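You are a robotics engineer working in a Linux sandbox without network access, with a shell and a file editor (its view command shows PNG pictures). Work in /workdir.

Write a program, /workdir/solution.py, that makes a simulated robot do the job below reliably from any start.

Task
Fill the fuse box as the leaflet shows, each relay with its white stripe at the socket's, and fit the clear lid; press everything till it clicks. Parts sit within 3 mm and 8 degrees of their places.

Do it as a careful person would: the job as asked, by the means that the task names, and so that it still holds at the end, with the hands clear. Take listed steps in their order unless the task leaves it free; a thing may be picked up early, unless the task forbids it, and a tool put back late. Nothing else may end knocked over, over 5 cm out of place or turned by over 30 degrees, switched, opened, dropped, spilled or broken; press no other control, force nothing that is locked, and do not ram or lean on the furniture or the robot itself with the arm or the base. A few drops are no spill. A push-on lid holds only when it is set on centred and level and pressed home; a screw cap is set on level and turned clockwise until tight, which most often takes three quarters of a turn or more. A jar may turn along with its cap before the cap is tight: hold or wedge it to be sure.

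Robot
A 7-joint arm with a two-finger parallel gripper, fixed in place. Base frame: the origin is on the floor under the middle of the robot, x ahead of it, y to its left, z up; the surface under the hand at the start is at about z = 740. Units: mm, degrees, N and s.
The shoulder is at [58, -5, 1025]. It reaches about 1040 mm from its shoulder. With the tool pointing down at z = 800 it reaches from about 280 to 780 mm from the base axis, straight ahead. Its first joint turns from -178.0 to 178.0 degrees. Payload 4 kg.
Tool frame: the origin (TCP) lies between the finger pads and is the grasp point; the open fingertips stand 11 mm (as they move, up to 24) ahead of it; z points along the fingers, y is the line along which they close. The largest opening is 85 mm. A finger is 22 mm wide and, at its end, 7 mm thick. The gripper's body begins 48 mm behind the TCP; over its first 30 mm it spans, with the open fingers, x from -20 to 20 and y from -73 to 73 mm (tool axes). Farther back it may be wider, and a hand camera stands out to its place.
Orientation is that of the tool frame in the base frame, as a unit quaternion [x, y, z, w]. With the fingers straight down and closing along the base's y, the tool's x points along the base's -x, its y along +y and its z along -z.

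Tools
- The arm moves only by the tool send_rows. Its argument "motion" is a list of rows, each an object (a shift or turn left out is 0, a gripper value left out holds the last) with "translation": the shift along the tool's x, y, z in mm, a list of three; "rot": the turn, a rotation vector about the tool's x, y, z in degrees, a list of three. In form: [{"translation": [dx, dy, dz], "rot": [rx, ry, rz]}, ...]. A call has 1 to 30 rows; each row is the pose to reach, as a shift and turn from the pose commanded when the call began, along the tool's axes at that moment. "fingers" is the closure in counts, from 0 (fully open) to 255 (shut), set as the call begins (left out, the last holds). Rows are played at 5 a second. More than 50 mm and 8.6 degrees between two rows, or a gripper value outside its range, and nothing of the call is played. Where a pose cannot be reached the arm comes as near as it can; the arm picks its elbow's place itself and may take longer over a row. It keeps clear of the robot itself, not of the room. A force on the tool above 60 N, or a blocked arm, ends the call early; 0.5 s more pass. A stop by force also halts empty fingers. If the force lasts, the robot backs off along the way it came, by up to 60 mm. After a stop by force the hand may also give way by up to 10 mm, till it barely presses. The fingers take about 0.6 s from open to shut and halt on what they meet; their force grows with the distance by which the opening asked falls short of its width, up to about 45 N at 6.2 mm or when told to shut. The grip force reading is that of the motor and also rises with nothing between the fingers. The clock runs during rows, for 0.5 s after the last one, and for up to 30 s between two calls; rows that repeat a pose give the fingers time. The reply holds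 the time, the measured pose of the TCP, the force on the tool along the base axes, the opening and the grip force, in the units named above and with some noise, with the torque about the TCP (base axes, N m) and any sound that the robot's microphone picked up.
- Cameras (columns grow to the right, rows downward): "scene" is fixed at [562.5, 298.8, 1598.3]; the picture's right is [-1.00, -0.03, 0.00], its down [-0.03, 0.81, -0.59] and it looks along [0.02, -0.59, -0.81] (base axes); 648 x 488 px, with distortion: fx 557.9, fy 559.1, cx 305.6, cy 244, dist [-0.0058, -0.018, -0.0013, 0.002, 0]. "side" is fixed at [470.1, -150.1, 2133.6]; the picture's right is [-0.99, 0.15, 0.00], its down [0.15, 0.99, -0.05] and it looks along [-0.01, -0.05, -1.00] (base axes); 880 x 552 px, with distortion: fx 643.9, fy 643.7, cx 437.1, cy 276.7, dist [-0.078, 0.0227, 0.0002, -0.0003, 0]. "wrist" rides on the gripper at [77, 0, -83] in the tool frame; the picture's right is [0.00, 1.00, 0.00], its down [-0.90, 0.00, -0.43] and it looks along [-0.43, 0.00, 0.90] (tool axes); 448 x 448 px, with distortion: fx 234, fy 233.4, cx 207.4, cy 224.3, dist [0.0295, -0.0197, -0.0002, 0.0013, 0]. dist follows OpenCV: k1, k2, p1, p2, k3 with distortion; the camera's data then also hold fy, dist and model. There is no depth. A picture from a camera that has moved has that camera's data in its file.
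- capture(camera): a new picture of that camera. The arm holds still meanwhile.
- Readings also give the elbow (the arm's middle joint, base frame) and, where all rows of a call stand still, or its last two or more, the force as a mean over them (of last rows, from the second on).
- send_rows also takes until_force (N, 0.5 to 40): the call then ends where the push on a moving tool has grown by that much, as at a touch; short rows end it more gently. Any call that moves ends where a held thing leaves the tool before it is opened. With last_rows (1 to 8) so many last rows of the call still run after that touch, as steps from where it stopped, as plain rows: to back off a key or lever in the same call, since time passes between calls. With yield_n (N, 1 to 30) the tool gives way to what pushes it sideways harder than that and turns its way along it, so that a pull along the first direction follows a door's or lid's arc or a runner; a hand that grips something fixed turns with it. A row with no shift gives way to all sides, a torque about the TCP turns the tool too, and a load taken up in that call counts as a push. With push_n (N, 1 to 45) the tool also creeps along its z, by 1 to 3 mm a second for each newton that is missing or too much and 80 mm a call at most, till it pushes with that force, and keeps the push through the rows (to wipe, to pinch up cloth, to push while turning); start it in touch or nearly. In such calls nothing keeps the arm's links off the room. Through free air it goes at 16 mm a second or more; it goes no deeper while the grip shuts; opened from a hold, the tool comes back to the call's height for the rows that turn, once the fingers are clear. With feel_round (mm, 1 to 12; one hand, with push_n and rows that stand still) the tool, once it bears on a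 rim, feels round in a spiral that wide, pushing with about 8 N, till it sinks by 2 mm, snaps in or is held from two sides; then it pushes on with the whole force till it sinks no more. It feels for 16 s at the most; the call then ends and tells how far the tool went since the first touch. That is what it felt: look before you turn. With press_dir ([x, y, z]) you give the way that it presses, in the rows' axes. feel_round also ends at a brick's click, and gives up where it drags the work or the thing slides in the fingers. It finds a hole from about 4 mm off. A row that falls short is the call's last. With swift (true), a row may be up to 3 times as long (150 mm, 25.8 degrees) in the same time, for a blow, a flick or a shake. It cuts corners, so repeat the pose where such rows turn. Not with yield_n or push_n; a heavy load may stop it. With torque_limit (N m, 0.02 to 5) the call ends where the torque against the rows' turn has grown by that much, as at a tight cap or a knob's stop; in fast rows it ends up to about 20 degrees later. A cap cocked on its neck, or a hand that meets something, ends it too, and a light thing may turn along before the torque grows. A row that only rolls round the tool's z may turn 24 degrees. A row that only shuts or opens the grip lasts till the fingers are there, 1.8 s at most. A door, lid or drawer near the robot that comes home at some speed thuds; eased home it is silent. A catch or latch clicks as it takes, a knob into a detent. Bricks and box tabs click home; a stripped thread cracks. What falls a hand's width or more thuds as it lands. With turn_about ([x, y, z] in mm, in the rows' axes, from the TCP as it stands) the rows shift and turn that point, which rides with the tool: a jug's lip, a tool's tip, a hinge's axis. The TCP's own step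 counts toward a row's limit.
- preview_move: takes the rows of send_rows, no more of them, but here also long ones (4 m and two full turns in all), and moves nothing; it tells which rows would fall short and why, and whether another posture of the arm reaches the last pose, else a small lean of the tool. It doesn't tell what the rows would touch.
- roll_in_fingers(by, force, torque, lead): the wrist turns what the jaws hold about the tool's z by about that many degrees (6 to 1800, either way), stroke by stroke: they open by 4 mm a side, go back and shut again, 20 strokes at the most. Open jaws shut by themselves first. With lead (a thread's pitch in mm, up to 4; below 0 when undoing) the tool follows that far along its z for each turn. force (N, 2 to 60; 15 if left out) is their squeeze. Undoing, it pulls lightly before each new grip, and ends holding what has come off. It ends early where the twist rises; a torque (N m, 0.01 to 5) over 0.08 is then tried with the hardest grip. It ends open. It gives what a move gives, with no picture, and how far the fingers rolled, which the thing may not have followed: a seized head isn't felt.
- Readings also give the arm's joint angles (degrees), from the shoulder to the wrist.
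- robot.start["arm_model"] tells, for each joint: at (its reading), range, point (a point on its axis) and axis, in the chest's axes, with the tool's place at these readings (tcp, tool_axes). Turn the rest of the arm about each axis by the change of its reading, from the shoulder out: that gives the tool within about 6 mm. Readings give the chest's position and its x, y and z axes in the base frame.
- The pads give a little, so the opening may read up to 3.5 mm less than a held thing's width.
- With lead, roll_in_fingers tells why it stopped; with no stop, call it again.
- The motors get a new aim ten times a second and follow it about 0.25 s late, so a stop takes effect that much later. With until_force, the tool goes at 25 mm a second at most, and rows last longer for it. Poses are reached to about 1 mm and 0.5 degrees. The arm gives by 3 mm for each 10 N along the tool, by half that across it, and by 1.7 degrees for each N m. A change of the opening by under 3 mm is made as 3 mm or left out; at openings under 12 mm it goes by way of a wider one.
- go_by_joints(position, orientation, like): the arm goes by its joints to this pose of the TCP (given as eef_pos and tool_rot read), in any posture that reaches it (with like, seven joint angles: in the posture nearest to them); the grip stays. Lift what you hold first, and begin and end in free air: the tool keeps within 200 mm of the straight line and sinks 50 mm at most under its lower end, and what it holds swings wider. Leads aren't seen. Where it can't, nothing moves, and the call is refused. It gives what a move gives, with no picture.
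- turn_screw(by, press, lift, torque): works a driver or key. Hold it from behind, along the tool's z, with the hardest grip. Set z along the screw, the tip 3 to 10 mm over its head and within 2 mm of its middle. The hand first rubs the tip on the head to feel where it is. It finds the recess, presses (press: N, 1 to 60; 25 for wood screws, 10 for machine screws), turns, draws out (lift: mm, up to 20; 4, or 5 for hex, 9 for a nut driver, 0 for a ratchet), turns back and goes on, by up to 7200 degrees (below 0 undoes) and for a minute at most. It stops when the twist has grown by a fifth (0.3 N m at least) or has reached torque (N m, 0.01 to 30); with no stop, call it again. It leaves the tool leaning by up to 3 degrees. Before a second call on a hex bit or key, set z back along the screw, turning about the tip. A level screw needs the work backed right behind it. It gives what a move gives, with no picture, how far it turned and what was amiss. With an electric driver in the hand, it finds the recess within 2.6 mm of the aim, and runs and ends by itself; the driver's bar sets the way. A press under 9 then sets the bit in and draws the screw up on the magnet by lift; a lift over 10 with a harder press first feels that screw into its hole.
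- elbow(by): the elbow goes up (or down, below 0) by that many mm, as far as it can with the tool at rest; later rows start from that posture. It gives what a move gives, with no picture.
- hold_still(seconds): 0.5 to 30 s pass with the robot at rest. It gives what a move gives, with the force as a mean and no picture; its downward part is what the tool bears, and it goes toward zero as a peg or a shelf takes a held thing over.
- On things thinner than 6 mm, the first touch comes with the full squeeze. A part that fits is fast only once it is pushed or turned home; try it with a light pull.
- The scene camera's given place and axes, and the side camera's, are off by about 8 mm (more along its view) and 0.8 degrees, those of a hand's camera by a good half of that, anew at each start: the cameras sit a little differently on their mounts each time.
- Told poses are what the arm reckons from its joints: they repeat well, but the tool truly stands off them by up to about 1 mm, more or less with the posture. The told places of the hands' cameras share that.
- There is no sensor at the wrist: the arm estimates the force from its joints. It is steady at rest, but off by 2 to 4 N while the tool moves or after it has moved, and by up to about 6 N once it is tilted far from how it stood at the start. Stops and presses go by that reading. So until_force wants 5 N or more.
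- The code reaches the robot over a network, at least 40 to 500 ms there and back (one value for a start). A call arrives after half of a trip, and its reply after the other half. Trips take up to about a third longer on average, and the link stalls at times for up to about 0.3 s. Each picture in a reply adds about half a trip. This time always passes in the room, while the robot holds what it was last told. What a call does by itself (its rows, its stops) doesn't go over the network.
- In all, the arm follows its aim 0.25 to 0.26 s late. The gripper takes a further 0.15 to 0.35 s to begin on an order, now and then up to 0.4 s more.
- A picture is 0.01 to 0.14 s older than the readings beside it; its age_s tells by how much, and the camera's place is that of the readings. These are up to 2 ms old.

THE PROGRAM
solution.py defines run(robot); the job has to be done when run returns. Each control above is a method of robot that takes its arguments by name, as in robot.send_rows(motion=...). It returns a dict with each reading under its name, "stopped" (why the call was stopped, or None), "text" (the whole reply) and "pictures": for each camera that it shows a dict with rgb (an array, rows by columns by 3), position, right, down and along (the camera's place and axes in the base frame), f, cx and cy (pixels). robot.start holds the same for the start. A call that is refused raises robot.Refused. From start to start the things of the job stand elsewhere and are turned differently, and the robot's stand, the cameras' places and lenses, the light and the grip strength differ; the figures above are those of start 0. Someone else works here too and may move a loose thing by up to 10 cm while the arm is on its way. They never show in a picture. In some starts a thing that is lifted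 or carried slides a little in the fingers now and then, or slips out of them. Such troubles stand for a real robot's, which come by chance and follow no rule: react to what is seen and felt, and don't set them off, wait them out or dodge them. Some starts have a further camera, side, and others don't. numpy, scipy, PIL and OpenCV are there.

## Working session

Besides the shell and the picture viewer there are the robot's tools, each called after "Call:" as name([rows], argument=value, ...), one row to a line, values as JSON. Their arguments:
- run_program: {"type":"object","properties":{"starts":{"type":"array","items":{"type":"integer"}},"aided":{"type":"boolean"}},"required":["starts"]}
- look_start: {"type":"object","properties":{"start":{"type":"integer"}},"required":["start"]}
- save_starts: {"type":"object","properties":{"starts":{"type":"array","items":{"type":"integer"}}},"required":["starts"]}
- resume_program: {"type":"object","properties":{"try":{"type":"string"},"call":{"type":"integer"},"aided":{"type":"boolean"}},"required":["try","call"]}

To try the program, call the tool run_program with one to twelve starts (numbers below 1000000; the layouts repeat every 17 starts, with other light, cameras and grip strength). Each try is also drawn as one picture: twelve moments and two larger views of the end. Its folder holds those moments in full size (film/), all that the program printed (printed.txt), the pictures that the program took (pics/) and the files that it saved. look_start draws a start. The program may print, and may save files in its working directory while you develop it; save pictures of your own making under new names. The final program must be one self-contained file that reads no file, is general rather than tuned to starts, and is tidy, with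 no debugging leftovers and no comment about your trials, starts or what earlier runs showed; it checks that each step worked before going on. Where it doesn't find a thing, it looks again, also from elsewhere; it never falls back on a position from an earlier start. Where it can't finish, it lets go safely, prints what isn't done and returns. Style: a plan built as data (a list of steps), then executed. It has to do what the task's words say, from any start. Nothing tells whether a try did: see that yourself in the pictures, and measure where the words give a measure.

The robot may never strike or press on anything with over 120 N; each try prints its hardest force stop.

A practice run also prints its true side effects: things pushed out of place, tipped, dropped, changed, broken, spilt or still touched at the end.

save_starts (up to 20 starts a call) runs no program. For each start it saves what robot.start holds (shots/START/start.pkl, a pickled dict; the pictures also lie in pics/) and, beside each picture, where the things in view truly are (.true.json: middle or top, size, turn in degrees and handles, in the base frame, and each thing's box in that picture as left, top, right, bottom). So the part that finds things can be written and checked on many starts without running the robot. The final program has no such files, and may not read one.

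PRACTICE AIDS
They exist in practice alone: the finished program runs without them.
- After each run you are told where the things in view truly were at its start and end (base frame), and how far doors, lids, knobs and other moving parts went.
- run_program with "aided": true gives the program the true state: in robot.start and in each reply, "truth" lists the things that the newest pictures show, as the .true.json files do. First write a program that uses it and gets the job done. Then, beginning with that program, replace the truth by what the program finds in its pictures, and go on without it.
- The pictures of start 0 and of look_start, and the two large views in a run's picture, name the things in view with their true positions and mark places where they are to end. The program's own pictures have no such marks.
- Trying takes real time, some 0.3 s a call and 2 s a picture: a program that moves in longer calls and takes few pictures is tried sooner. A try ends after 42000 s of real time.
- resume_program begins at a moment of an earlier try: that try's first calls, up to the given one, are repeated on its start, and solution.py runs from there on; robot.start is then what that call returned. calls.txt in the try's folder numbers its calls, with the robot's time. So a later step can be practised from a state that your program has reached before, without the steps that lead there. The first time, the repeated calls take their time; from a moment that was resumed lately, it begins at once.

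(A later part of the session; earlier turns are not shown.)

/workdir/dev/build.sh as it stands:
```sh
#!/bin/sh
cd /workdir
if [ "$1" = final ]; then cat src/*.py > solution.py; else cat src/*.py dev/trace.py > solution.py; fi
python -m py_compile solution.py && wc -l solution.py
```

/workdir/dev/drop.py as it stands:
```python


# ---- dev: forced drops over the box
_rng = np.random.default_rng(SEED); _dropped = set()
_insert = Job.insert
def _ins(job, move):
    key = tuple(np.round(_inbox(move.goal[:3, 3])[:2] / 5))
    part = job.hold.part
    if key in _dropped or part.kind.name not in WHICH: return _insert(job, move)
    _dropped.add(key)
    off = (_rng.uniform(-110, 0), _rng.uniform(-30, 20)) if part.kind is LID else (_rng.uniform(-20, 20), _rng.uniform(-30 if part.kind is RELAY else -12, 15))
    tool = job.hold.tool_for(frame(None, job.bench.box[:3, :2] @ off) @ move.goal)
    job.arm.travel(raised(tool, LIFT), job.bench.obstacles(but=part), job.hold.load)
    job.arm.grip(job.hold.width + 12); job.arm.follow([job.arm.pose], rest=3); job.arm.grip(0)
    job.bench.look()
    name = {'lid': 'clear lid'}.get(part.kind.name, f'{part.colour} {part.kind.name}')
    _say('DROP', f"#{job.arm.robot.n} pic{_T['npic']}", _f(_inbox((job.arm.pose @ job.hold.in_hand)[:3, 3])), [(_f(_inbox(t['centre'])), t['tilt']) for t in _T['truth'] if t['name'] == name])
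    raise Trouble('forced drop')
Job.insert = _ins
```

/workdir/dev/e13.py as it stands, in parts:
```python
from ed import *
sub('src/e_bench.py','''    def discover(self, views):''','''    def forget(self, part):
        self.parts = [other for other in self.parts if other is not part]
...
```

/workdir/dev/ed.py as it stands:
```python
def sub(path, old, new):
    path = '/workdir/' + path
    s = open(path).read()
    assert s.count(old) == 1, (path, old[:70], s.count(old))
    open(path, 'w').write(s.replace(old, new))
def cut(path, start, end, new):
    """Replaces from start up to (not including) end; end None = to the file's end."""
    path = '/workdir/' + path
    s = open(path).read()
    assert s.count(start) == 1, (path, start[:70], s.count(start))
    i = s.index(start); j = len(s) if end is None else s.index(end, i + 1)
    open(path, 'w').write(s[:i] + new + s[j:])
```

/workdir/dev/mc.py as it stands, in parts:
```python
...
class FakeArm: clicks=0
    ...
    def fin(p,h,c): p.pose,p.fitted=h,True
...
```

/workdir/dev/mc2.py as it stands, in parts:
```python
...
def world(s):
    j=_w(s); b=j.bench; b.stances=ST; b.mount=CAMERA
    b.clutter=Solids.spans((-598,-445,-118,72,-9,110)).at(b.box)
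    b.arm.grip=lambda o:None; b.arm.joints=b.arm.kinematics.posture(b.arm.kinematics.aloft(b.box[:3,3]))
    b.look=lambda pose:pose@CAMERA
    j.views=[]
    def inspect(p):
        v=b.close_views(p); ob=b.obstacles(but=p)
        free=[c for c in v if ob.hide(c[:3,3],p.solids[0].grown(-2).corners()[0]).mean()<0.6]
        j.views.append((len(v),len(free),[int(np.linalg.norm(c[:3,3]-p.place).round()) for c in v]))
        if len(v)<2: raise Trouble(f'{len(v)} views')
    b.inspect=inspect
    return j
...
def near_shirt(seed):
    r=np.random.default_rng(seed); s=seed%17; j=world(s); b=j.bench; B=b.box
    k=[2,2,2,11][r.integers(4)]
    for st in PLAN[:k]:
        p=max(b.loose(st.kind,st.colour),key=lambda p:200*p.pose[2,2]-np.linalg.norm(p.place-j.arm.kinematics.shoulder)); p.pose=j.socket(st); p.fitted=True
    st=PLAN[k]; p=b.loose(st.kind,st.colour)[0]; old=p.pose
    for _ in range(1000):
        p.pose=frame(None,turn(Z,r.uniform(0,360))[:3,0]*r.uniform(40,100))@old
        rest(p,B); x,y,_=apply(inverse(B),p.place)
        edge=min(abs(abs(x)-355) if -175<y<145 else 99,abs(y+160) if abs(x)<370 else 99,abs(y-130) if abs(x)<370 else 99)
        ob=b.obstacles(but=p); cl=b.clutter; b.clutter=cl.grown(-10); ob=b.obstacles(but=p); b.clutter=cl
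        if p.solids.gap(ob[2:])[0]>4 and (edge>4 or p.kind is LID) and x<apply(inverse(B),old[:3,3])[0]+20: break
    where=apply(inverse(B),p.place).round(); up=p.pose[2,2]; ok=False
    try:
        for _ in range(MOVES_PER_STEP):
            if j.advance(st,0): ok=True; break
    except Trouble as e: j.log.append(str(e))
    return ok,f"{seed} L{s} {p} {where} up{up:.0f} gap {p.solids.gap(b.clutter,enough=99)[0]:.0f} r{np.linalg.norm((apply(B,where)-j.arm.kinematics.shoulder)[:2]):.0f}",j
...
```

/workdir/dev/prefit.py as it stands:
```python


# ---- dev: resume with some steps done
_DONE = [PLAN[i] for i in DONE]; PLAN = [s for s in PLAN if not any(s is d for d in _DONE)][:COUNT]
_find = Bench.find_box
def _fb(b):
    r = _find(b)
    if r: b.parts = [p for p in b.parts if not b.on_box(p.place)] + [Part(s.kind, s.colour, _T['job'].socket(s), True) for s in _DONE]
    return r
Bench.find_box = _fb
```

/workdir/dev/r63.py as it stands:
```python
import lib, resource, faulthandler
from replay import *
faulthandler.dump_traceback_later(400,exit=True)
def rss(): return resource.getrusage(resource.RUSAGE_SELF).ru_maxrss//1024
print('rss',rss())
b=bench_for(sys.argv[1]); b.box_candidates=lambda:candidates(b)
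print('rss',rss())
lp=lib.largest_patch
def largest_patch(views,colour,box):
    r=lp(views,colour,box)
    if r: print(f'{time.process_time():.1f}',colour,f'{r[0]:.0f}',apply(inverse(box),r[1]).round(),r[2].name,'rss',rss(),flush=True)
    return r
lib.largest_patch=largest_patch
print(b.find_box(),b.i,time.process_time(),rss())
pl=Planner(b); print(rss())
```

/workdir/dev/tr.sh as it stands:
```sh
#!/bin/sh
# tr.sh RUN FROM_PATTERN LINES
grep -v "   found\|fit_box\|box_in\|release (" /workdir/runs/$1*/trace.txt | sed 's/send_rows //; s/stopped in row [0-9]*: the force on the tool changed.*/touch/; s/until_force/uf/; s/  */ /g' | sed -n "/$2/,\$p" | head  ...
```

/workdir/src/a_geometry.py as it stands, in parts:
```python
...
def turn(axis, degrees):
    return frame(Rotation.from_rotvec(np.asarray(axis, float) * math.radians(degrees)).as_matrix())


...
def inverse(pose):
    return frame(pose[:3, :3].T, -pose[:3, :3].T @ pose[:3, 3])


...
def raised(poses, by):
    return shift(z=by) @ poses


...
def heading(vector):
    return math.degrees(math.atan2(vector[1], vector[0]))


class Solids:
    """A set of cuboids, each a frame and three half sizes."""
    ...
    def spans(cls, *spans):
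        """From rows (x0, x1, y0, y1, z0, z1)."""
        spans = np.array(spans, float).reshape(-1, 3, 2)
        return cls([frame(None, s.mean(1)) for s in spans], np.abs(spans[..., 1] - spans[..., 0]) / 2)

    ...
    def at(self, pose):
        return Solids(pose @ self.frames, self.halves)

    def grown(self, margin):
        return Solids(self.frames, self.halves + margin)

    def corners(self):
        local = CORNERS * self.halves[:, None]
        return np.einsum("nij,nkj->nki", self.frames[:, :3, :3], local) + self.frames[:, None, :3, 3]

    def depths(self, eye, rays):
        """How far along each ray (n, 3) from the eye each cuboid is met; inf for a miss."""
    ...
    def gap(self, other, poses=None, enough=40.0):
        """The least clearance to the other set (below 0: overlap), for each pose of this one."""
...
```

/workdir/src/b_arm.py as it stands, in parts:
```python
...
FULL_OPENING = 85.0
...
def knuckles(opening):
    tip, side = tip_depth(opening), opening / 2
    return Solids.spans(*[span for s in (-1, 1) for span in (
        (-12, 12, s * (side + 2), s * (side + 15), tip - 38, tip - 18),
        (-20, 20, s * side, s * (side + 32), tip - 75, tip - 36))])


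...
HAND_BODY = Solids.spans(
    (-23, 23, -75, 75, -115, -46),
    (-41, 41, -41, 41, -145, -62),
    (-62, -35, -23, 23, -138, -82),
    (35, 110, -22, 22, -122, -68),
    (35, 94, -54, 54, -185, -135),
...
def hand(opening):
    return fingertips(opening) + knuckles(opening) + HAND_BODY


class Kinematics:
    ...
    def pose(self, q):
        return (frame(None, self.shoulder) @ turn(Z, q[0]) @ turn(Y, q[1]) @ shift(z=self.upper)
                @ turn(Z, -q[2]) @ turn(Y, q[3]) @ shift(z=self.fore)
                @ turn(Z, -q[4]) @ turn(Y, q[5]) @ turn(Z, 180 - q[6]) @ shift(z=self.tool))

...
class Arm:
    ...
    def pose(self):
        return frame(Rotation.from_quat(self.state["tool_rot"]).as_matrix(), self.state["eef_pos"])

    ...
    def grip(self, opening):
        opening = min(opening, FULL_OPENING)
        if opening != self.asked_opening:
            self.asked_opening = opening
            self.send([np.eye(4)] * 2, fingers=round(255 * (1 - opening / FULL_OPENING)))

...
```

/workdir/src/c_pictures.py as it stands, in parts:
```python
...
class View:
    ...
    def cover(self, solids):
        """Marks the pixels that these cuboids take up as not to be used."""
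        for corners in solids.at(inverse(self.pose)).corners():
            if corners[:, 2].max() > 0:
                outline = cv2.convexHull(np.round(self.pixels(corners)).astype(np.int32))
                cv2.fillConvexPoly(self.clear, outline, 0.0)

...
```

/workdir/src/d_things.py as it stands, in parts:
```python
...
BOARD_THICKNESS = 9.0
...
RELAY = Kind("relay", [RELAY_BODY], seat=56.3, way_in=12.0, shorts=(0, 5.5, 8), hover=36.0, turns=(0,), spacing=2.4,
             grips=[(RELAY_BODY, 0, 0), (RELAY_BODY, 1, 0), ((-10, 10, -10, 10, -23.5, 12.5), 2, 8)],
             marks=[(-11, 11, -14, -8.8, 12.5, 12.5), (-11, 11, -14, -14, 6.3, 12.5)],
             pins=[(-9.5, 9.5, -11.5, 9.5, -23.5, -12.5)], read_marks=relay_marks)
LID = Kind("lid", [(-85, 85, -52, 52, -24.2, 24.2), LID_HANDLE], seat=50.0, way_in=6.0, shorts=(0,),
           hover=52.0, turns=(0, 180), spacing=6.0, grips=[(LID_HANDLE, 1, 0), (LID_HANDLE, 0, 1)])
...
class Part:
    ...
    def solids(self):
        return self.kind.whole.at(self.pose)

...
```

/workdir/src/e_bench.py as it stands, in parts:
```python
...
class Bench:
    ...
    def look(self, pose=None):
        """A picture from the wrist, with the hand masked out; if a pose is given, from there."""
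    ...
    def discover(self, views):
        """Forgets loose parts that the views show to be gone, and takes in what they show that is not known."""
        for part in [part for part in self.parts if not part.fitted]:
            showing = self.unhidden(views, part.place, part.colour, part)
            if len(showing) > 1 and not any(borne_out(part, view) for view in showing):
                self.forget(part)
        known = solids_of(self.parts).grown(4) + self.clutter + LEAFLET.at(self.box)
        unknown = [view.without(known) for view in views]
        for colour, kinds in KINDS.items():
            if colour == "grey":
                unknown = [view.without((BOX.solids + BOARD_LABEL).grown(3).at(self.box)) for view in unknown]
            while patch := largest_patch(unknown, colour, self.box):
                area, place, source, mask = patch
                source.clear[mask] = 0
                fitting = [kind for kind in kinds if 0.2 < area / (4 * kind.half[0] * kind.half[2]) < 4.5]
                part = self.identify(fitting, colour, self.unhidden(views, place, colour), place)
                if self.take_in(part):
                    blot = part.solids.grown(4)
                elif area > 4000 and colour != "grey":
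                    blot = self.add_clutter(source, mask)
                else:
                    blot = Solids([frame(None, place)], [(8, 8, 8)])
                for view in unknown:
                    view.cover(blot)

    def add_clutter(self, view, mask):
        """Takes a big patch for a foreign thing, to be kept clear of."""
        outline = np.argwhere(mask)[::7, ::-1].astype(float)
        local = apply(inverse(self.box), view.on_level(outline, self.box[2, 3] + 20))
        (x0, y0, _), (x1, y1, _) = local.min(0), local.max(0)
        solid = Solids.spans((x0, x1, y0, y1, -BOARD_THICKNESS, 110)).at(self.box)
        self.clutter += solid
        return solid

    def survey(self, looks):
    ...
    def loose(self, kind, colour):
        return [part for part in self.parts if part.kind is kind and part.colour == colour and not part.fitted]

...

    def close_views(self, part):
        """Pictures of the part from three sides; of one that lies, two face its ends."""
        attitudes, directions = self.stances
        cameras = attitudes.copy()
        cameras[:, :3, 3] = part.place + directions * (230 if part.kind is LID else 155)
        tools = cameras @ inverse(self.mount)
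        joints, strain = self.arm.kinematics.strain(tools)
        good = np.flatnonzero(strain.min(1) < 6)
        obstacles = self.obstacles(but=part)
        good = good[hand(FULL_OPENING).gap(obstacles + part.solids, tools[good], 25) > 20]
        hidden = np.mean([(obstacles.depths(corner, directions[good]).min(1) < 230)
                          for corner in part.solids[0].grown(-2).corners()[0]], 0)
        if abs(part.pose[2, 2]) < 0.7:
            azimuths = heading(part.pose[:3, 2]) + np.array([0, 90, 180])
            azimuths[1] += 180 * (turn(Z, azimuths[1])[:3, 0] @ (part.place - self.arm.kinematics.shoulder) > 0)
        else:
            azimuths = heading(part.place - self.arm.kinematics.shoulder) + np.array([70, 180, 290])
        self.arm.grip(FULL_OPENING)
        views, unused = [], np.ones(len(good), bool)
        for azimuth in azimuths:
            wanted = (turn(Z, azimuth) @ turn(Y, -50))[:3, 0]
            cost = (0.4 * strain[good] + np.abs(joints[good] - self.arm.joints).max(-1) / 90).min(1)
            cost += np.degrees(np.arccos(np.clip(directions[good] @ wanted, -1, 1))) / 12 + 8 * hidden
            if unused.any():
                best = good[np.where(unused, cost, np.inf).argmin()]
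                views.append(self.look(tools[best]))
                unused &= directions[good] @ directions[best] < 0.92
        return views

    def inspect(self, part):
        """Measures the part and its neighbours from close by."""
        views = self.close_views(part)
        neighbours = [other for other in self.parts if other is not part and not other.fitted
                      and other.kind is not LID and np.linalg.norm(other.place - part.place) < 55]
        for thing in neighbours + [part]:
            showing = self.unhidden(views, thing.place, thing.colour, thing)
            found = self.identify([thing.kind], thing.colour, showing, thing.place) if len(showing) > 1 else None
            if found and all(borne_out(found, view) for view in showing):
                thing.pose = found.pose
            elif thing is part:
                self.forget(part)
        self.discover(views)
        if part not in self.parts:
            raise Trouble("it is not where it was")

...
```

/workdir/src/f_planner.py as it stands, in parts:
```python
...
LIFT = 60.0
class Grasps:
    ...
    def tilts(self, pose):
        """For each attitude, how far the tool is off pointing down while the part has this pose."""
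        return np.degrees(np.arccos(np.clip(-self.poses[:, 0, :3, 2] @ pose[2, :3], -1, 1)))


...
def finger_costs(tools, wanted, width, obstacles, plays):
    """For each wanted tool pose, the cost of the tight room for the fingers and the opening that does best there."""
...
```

```bash
cd /workdir/dev; python - <<'E'
from ed import *
sub('src/e_bench.py','''        """Takes a big patch for a foreign thing, to be kept clear of."""''','''        """Takes a big patch for a heap of something foreign, to be kept clear of."""''')
sub('src/e_bench.py','''        solid = Solids.spans((x0, x1, y0, y1, -BOARD_THICKNESS, 110)).at(self.box)
        self.clutter += solid
        return solid
''','''        heap = Solids.spans(*[(x0 + inset, x1 - inset, y0 + inset, y1 - inset, -BOARD_THICKNESS, top)
                              for inset, top in ((0, 30), (12, 70), (25, 110))]).at(self.box)
        self.clutter += heap
        return heap
''')
cut('src/e_bench.py','''    def close_views(self, part):''','''    def inspect(self, part):''','''    def viewpoints(self, part, distance):
        """Tool poses in free air that look at the part from that far, with their directions, postures and costs."""
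        attitudes, directions = self.stances
        cameras = attitudes.copy()
        cameras[:, :3, 3] = part.place + directions * distance
        tools = cameras @ inverse(self.mount)
        joints, strain = self.arm.kinematics.strain(tools)
        good = np.flatnonzero(strain.min(1) < 6)
        obstacles = self.obstacles(but=part)
        good = good[hand(FULL_OPENING).gap(obstacles + part.solids, tools[good], 25) > 20]
        hidden = np.mean([(obstacles.depths(corner, directions[good]).min(1) < 230)
                          for corner in part.solids[0].grown(-2).corners()[0]], 0)
        return tools[good], directions[good], joints[good], 0.4 * strain[good] + 8 * hidden[:, None]

    def close_views(self, part):
        """Pictures of the part from three sides, as close as there is room; of one that lies, two face its ends."""
        if abs(part.pose[2, 2]) < 0.7:
            azimuths = heading(part.pose[:3, 2]) + np.array([0, 90, 180])
            azimuths[1] += 180 * (turn(Z, azimuths[1])[:3, 0] @ (part.place - self.arm.kinematics.shoulder) > 0)
        else:
            azimuths = heading(part.place - self.arm.kinematics.shoulder) + np.array([70, 180, 290])
        self.arm.grip(FULL_OPENING)
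        views, used = [], np.zeros((0, 3))
        for farther in (0, 35, 70, 120):
            tools, directions, joints, costs = self.viewpoints(part, farther + (230 if part.kind is LID else 155))
            for azimuth in azimuths[len(views):]:
                wanted = (turn(Z, azimuth) @ turn(Y, -50))[:3, 0]
                cost = (costs + np.abs(joints - self.arm.joints).max(-1) / 90).min(1)
                cost += np.degrees(np.arccos(np.clip(directions @ wanted, -1, 1))) / 12
                cost[(directions @ used.T > 0.92).any(1)] = np.inf
                if np.isfinite(cost).any():
                    views.append(self.look(tools[cost.argmin()]))
                    used = np.r_[used, directions[[cost.argmin()]]]
            if len(views) == len(azimuths):
                break
        return views

''')
sub('dev/mc2.py','''Solids.spans((-598,-445,-118,72,-9,110)).at(b.box)''','''Solids.spans(*[(-598+i,-445-i,-118+i,72-i,-9,t) for i,t in ((0,30),(12,70),(25,110))]).at(b.box)''')
sub('dev/mc2.py','''b.clutter=cl.grown(-10)''','''b.clutter=cl[0].grown(-10)''')
E
cd /workdir; (timeout 550 python dev/mc2.py shirt 0 90 > /tmp/a.txt 2>&1 & timeout 550 python dev/mc2.py shirt 90 180 > /tmp/b.txt 2>&1; wait); cat /tmp/a.txt /tmp/b.txt | cut -c1-220
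```

```text
FAIL 19 L2 grey relay [-403.  -39.    6.] up0 gap 16 r830 2 ['lid[14 25>25 @[-150. -235.] up1]', 'there is no way to grip it'] [(3, 3, [155, 155, 155]), (3, 3, [230, 230, 230])]
bad 1 of 90
FAIL 138 L2 grey relay [-421.   -8.    6.] up0 gap -1 r865 2 ['lid[14 25>25 @[-150. -235.] up1]', 'there is no way to grip it'] [(3, 3, [155, 155, 155]), (3, 3, [230, 230, 230])]
FAIL 144 L8 grey relay [-429.  -87.    5.] up0 gap -5 r814 1 ['there is no way to grip it'] [(3, 3, [155, 155, 155])]
FAIL 172 L2 grey relay [-408.  -20.    6.] up0 gap 11 r848 2 ['lid[14 25>25 @[-150. -235.] up1]', 'there is no way to grip it'] [(3, 3, [155, 155, 155]), (3, 3, [230, 230, 230])]
bad 3 of 90
```

```bash
cd /workdir; cat > dev/t19.py <<'E'
from mc2 import *
for seed in (19,172,138):
    ok,t,j=near_shirt(seed); b=j.bench; pl=j.planner; p=b.loose(RELAY,'grey')[0]; print(t, (inverse(b.box)@p.pose)[:3,:3].round(2).tolist())
    ob=b.obstacles(but=p)
    for g in pl.grasps[RELAY]:
        before=g.tilts(p.pose); rows=np.flatnonzero(before<62)
        if not len(rows): print('  none'); continue
        poses,cost=g.poses[rows],g.costs[rows]
        taking,op=finger_costs(p.pose@poses,cost<np.inf,g.width,ob,(18,11,6))
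        c=cost+taking; best=np.arange(len(rows)),c.argmin(1); fin=np.isfinite(c[best])
        tools=p.pose@poses[best]
        ease=pl.kinematics.ease(tools,raised(tools,LIFT)); gap=(knuckles(g.width+6)+HAND_BODY.grown(1.5)).gap(ob,tools,15)
        print('  rows',len(rows),'fingers',fin.sum(),'reach',np.isfinite(ease).sum(),'body',(gap>2.5).sum(),'all',(fin&np.isfinite(ease)&(gap>2.5)).sum(), 'tilts reach',before[rows][np.isfinite(ease)].round())
E
python dev/t19.py
```

```text
19 L2 grey relay [-403.  -39.    6.] up0 gap 16 r830 [[-0.44, -0.0, 0.9], [0.9, -0.0, 0.44], [0.0, 1.0, 0.0]]
  rows 50 fingers 32 reach 0 body 15 all 0 tilts reach []
  none
  rows 50 fingers 16 reach 9 body 2 all 0 tilts reach [20. 25. 30. 35. 40. 40. 35. 30. 25.]
172 L2 grey relay [-408.  -20.    6.] up0 gap 11 r848 [[-0.44, -0.0, 0.9], [0.9, -0.0, 0.44], [0.0, 1.0, 0.0]]
  rows 50 fingers 30 reach 0 body 14 all 0 tilts reach []
  none
  rows 50 fingers 0 reach 8 body 0 all 0 tilts reach [25. 30. 35. 40. 40. 35. 30. 25.]
138 L2 grey relay [-421.   -8.    6.] up0 gap -1 r865 [[-0.44, -0.0, 0.9], [0.9, -0.0, 0.44], [0.0, 1.0, 0.0]]
  rows 50 fingers 26 reach 0 body 11 all 0 tilts reach []
  none
  rows 50 fingers 0 reach 7 body 0 all 0 tilts reach [30. 35. 40. 45. 40. 35. 30.]
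```

```bash
cd /workdir/dev; python - <<'E'
from ed import *
sub('src/e_bench.py','''                for view in unknown:
                    view.cover(blot)
''','''                for view in unknown:
                    view.cover(blot)
            for view in views:
                view.paints.clear()
''')
E
timeout 500 python r63.py 048_start63 2>&1 | tail -8; cd ..; (timeout 500 python dev/mc2.py all 0 70 > /tmp/a.txt 2>&1 & timeout 500 python dev/mc2.py all 70 140 > /tmp/b.txt 2>&1; wait); cat /tmp/a.txt /tmp/b.txt | cut -c1-220; dev/build.sh
```

```text
14.7 blue 393 [ 313. -129.   10.] 041_wrist.png rss 224
16.8 orange 977 [-214. -102.   10.] 050_wrist.png rss 228
17.7 grey 20878 [-264.   32.   10.] 052_wrist.png rss 228
19.0 grey 2003 [-296. -115.   10.] 011_wrist.png rss 228
26.0 grey 1100 [-272.  -94.   10.] 036_wrist.png rss 284
27.6 grey 192 [201.   6.  10.] 048_wrist.png rss 284
True 20 29.604942103 284
284
FAIL 30 L13 drop grey relay [-416.  116.    5.] up0 r890 1 ['there is no way to grip it'] [(3, 3, [155, 155, 155])]
bad 1 of 70
bad 0 of 70
1992 solution.py
```

Call:
run_program(starts=[63,64,69,70,76,81])

```text
start 63: the program ran to its end; ended at 1674 s after 953 calls; force stops 0; side effects: none; picture: runs/049_start63/film.png
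truly, at the start (base frame, mm): grey relay middle [641.0, -153.0, 767.0], turned -135.0 degrees; blue relay middle [455.0, -206.0, 754.0], turned 10.0 degrees; grey relay middle [653.0, -98.0, 763.0], turned 37.0 degrees; orange relay middle [598.0, -195.0, 767.0], turned -135.0 degrees; yellow fuse middle [294.0, -535.0, 761.0], turned -135.0 degrees; red fuse middle [479.0, -573.0, 755.0], turned 73.0 degrees; green fuse middle [308.0, -594.0, 755.0], turned 57.0 degrees; pink fuse middle [344.0, -458.0, 755.0], turned 81.0 degrees; green fuse middle [356.0, -502.0, 755.0], turned 137.0 degrees; blue fuse middle [211.0, -542.0, 755.0], turned -139.0 degrees; pink fuse middle [330.0, -565.0, 755.0], turned 144.0 degrees; clear lid middle [721.0, -250.0, 781.0], turned -158.0 degrees; white fuse middle [386.0, -556.0, 761.0], turned -135.0 degrees; engine fuse box middle [524.0, -411.0, 777.0], turned -135.0 degrees; fuse box board middle [513.0, -400.0, 744.0], turned -135.0 degrees
truly, at the end (base frame, mm): grey relay middle [583.0, -389.0, 800.0], turned -135.0 degrees; blue relay middle [556.0, -416.0, 800.0], turned -135.0 degrees; grey relay middle [529.0, -443.0, 800.0], turned -135.0 degrees; orange relay middle [502.0, -470.0, 800.0], turned -135.0 degrees; yellow fuse middle [552.0, -345.0, 793.0], turned -135.0 degrees; red fuse middle [536.0, -361.0, 793.0], turned 45.0 degrees; green fuse middle [521.0, -377.0, 793.0], turned 45.0 degrees; pink fuse middle [505.0, -392.0, 793.0], turned 45.0 degrees; green fuse middle [490.0, -408.0, 793.0], turned 45.0 degrees; blue fuse middle [474.0, -423.0, 793.0], turned 45.0 degrees; pink fuse middle [459.0, -439.0, 793.0], turned 45.0 degrees; clear lid middle [524.0, -410.0, 807.0], turned 45.0 degrees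; engine fuse box middle [524.0, -410.0, 777.0], turned -135.0 degrees; fuse box board middle [513.0, -400.0, 744.0], turned -135.0 degrees; white fuse middle [386.0, -556.0, 761.0], turned -135.0 degrees
first green 40 A fuse: it is not where it was
all parts and the lid have clicked home
calls 953 pictures 164 cpu 80

start 64: the program ran to its end; ended at 1947 s after 896 calls; force stops 0; side effects: none; picture: runs/049_start64/film.png
truly, at the start (base frame, mm): grey relay middle [676.0, -118.0, 767.0], turned -135.0 degrees; blue relay middle [577.0, -173.0, 763.0], turned 47.0 degrees; grey relay middle [800.0, -75.0, 754.0], turned 138.0 degrees; orange relay middle [634.0, -160.0, 767.0], turned -135.0 degrees; yellow fuse middle [323.0, -469.0, 755.0], turned -10.0 degrees; red fuse middle [434.0, -494.0, 755.0], turned -19.0 degrees; green fuse middle [365.0, -638.0, 755.0], turned -151.0 degrees; pink fuse middle [383.0, -386.0, 755.0], turned 142.0 degrees; green fuse middle [365.0, -464.0, 761.0], turned -135.0 degrees; blue fuse middle [284.0, -550.0, 755.0], turned -34.0 degrees; pink fuse middle [351.0, -554.0, 755.0], turned -47.0 degrees; clear lid middle [747.0, -231.0, 781.0], turned -135.0 degrees
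truly, at the end (base frame, mm): grey relay middle [618.0, -354.0, 800.0], turned -135.0 degrees; blue relay middle [591.0, -381.0, 800.0], turned -135.0 degrees; grey relay middle [565.0, -408.0, 800.0], turned -135.0 degrees; orange relay middle [538.0, -435.0, 800.0], turned -135.0 degrees; yellow fuse middle [587.0, -310.0, 793.0], turned 45.0 degrees; red fuse middle [572.0, -326.0, 793.0], turned -135.0 degrees; green fuse middle [525.0, -373.0, 793.0], turned 45.0 degrees; pink fuse middle [541.0, -357.0, 794.0], turned 45.0 degrees; green fuse middle [556.0, -341.0, 793.0], turned -135.0 degrees; blue fuse middle [509.0, -388.0, 793.0], turned -134.0 degrees; pink fuse middle [494.0, -404.0, 793.0], turned 45.0 degrees; clear lid middle [559.0, -375.0, 807.0], turned 45.0 degrees; engine fuse box middle [559.0, -375.0, 777.0], turned -135.0 degrees; fuse box board middle [548.0, -365.0, 744.0], turned -135.0 degrees; white fuse middle [421.0, -520.0, 761.0], turned -135.0 degrees
grey relay into HORN: it is not where it was
all parts and the lid have clicked home
calls 896 pictures 162 cpu 104

start 69: the program ran to its end; ended at 1559 s after 926 calls; force stops 0; side effects: none; picture: runs/049_start69/film.png
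truly, at the start (base frame, mm): grey relay middle [747.0, -47.0, 767.0], turned -135.0 degrees; blue relay middle [552.0, -126.0, 757.0], turned 135.0 degrees; grey relay middle [829.0, -22.0, 763.0], turned -1.0 degrees; orange relay middle [704.0, -89.0, 767.0], turned -135.0 degrees; yellow fuse middle [365.0, -371.0, 755.0], turned 138.0 degrees; red fuse middle [560.0, -451.0, 755.0], turned -98.0 degrees; green fuse middle [269.0, -491.0, 746.0], turned 123.0 degrees; pink fuse middle [427.0, -320.0, 755.0], turned -85.0 degrees; green fuse middle [435.0, -393.0, 761.0], turned -135.0 degrees; blue fuse middle [324.0, -498.0, 755.0], turned -17.0 degrees; pink fuse middle [402.0, -509.0, 755.0], turned -3.0 degrees; clear lid middle [817.0, -160.0, 781.0], turned -135.0 degrees; engine fuse box middle [630.0, -305.0, 777.0], turned -135.0 degrees; fuse box board middle [619.0, -294.0, 744.0], turned -135.0 degrees
truly, at the end (base frame, mm): grey relay middle [689.0, -283.0, 800.0], turned -135.0 degrees; blue relay middle [662.0, -310.0, 800.0], turned -135.0 degrees; grey relay middle [635.0, -337.0, 800.0], turned -135.0 degrees; orange relay middle [609.0, -364.0, 800.0], turned -135.0 degrees; yellow fuse middle [658.0, -240.0, 793.0], turned -135.0 degrees; red fuse middle [642.0, -255.0, 793.0], turned -135.0 degrees; green fuse middle [596.0, -302.0, 793.0], turned -135.0 degrees; pink fuse middle [611.0, -286.0, 793.0], turned 45.0 degrees; green fuse middle [627.0, -271.0, 793.0], turned -135.0 degrees; blue fuse middle [580.0, -317.0, 793.0], turned -135.0 degrees; pink fuse middle [565.0, -333.0, 793.0], turned 45.0 degrees; clear lid middle [630.0, -305.0, 807.0], turned -135.0 degrees; engine fuse box middle [630.0, -305.0, 777.0], turned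 -135.0 degrees; fuse box board middle [619.0, -294.0, 744.0], turned -135.0 degrees; white fuse middle [492.0, -450.0, 761.0], turned -135.0 degrees
all parts and the lid have clicked home
calls 926 pictures 151 cpu 68

start 70: the program ran to its end; ended at 1951 s after 1032 calls; force stops 0; side effects: none; picture: runs/049_start70/film.png
truly, at the start (base frame, mm): grey relay middle [747.0, -118.0, 767.0], turned -135.0 degrees; blue relay middle [616.0, -132.0, 757.0], turned 135.0 degrees; grey relay middle [839.0, -33.0, 754.0], turned -19.0 degrees; orange relay middle [704.0, -160.0, 767.0], turned -135.0 degrees; yellow fuse middle [365.0, -470.0, 755.0], turned -107.0 degrees; red fuse middle [558.0, -534.0, 755.0], turned 27.0 degrees; green fuse middle [421.0, -579.0, 755.0], turned -169.0 degrees; pink fuse middle [487.0, -442.0, 755.0], turned -158.0 degrees; green fuse middle [398.0, -442.0, 755.0], turned 145.0 degrees; blue fuse middle [351.0, -590.0, 755.0], turned 50.0 degrees; pink fuse middle [481.0, -610.0, 755.0], turned 91.0 degrees; clear lid middle [856.0, -197.0, 781.0], turned 59.0 degrees; white fuse middle [492.0, -521.0, 761.0], turned -135.0 degrees; engine fuse box middle [630.0, -376.0, 777.0], turned -135.0 degrees; fuse box board middle [619.0, -365.0, 744.0], turned -135.0 degrees
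truly, at the end (base frame, mm): grey relay middle [689.0, -354.0, 800.0], turned -135.0 degrees; blue relay middle [662.0, -381.0, 800.0], turned -135.0 degrees; grey relay middle [635.0, -408.0, 800.0], turned -135.0 degrees; orange relay middle [609.0, -435.0, 800.0], turned -135.0 degrees; yellow fuse middle [658.0, -310.0, 793.0], turned 45.0 degrees; red fuse middle [643.0, -326.0, 793.0], turned 45.0 degrees; green fuse middle [596.0, -373.0, 793.0], turned 45.0 degrees; pink fuse middle [611.0, -357.0, 793.0], turned 45.0 degrees; green fuse middle [627.0, -341.0, 793.0], turned 45.0 degrees; blue fuse middle [580.0, -388.0, 793.0], turned 45.0 degrees; pink fuse middle [565.0, -404.0, 793.0], turned 45.0 degrees; clear lid middle [630.0, -375.0, 807.0], turned 45.0 degrees; engine fuse box middle [630.0, -375.0, 777.0], turned -135.0 degrees; fuse box board middle [619.0, -365.0, 744.0], turned -135.0 degrees; white fuse middle [492.0, -520.0, 761.0], turned -135.0 degrees
yellow 60 A fuse: stopped in row 3: the held thing left the tool; the commanded pose is now the measured one
all parts and the lid have clicked home
calls 1032 pictures 168 cpu 82

start 76: the program ran to its end; ended at 1606 s after 976 calls; force stops 0; side effects: none; picture: runs/049_start76/film.png
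truly, at the start (base frame, mm): grey relay middle [747.0, -47.0, 767.0], turned -135.0 degrees; blue relay middle [634.0, -137.0, 763.0], turned -15.0 degrees; grey relay middle [842.0, 23.0, 754.0], turned 6.0 degrees; orange relay middle [704.0, -89.0, 767.0], turned -135.0 degrees; yellow fuse middle [408.0, -404.0, 755.0], turned 64.0 degrees; red fuse middle [546.0, -433.0, 755.0], turned -7.0 degrees; green fuse middle [435.0, -584.0, 755.0], turned 34.0 degrees; pink fuse middle [373.0, -312.0, 747.0], turned 167.0 degrees; green fuse middle [471.0, -422.0, 755.0], turned -75.0 degrees; blue fuse middle [379.0, -495.0, 755.0], turned 64.0 degrees; pink fuse middle [501.0, -482.0, 755.0], turned 15.0 degrees; clear lid middle [853.0, -129.0, 781.0], turned -115.0 degrees; white fuse middle [492.0, -450.0, 761.0], turned -135.0 degrees; engine fuse box middle [630.0, -305.0, 777.0], turned -135.0 degrees; fuse box board middle [619.0, -294.0, 744.0], turned -135.0 degrees
truly, at the end (base frame, mm): grey relay middle [689.0, -283.0, 800.0], turned -135.0 degrees; blue relay middle [662.0, -310.0, 800.0], turned -135.0 degrees; grey relay middle [635.0, -337.0, 800.0], turned -135.0 degrees; orange relay middle [608.0, -364.0, 800.0], turned -135.0 degrees; yellow fuse middle [658.0, -240.0, 793.0], turned 45.0 degrees; red fuse middle [642.0, -255.0, 793.0], turned 45.0 degrees; green fuse middle [596.0, -302.0, 793.0], turned 45.0 degrees; pink fuse middle [611.0, -286.0, 793.0], turned 45.0 degrees; green fuse middle [627.0, -271.0, 793.0], turned 45.0 degrees; blue fuse middle [580.0, -317.0, 793.0], turned 45.0 degrees; pink fuse middle [565.0, -333.0, 793.0], turned 45.0 degrees; clear lid middle [630.0, -305.0, 807.0], turned -135.0 degrees; engine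 fuse box middle [630.0, -305.0, 777.0], turned -135.0 degrees; fuse box board middle [619.0, -294.0, 744.0], turned -135.0 degrees; white fuse middle [492.0, -450.0, 761.0], turned -135.0 degrees
all parts and the lid have clicked home
calls 976 pictures 166 cpu 74

start 81: the program ran to its end; ended at 1439 s after 859 calls; force stops 0; side effects: none; picture: runs/049_start81/film.png
truly, at the start (base frame, mm): grey relay middle [676.0, -118.0, 767.0], turned -135.0 degrees; blue relay middle [577.0, -173.0, 763.0], turned 47.0 degrees; grey relay middle [800.0, -75.0, 754.0], turned 138.0 degrees; orange relay middle [634.0, -160.0, 767.0], turned -135.0 degrees; yellow fuse middle [323.0, -469.0, 755.0], turned -10.0 degrees; red fuse middle [434.0, -494.0, 755.0], turned -19.0 degrees; green fuse middle [365.0, -638.0, 755.0], turned -151.0 degrees; pink fuse middle [383.0, -386.0, 755.0], turned 142.0 degrees; green fuse middle [365.0, -464.0, 761.0], turned -135.0 degrees; blue fuse middle [284.0, -550.0, 755.0], turned -34.0 degrees; pink fuse middle [351.0, -554.0, 755.0], turned -47.0 degrees; clear lid middle [747.0, -231.0, 781.0], turned -135.0 degrees
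truly, at the end (base frame, mm): grey relay middle [618.0, -354.0, 800.0], turned -135.0 degrees; blue relay middle [591.0, -381.0, 800.0], turned -135.0 degrees; grey relay middle [564.0, -408.0, 800.0], turned -135.0 degrees; orange relay middle [538.0, -435.0, 800.0], turned -135.0 degrees; yellow fuse middle [587.0, -310.0, 793.0], turned 45.0 degrees; red fuse middle [572.0, -326.0, 793.0], turned -135.0 degrees; green fuse middle [525.0, -372.0, 793.0], turned 45.0 degrees; pink fuse middle [541.0, -357.0, 793.0], turned 45.0 degrees; green fuse middle [556.0, -341.0, 793.0], turned -135.0 degrees; blue fuse middle [509.0, -388.0, 793.0], turned -135.0 degrees; pink fuse middle [494.0, -404.0, 793.0], turned 45.0 degrees; clear lid middle [559.0, -375.0, 807.0], turned 45.0 degrees; engine fuse box middle [559.0, -375.0, 777.0], turned -135.0 degrees; fuse box board middle [548.0, -365.0, 744.0], turned -135.0 degrees; white fuse middle [421.0, -520.0, 761.0], turned -135.0 degrees
all parts and the lid have clicked home
calls 859 pictures 146 cpu 73
```

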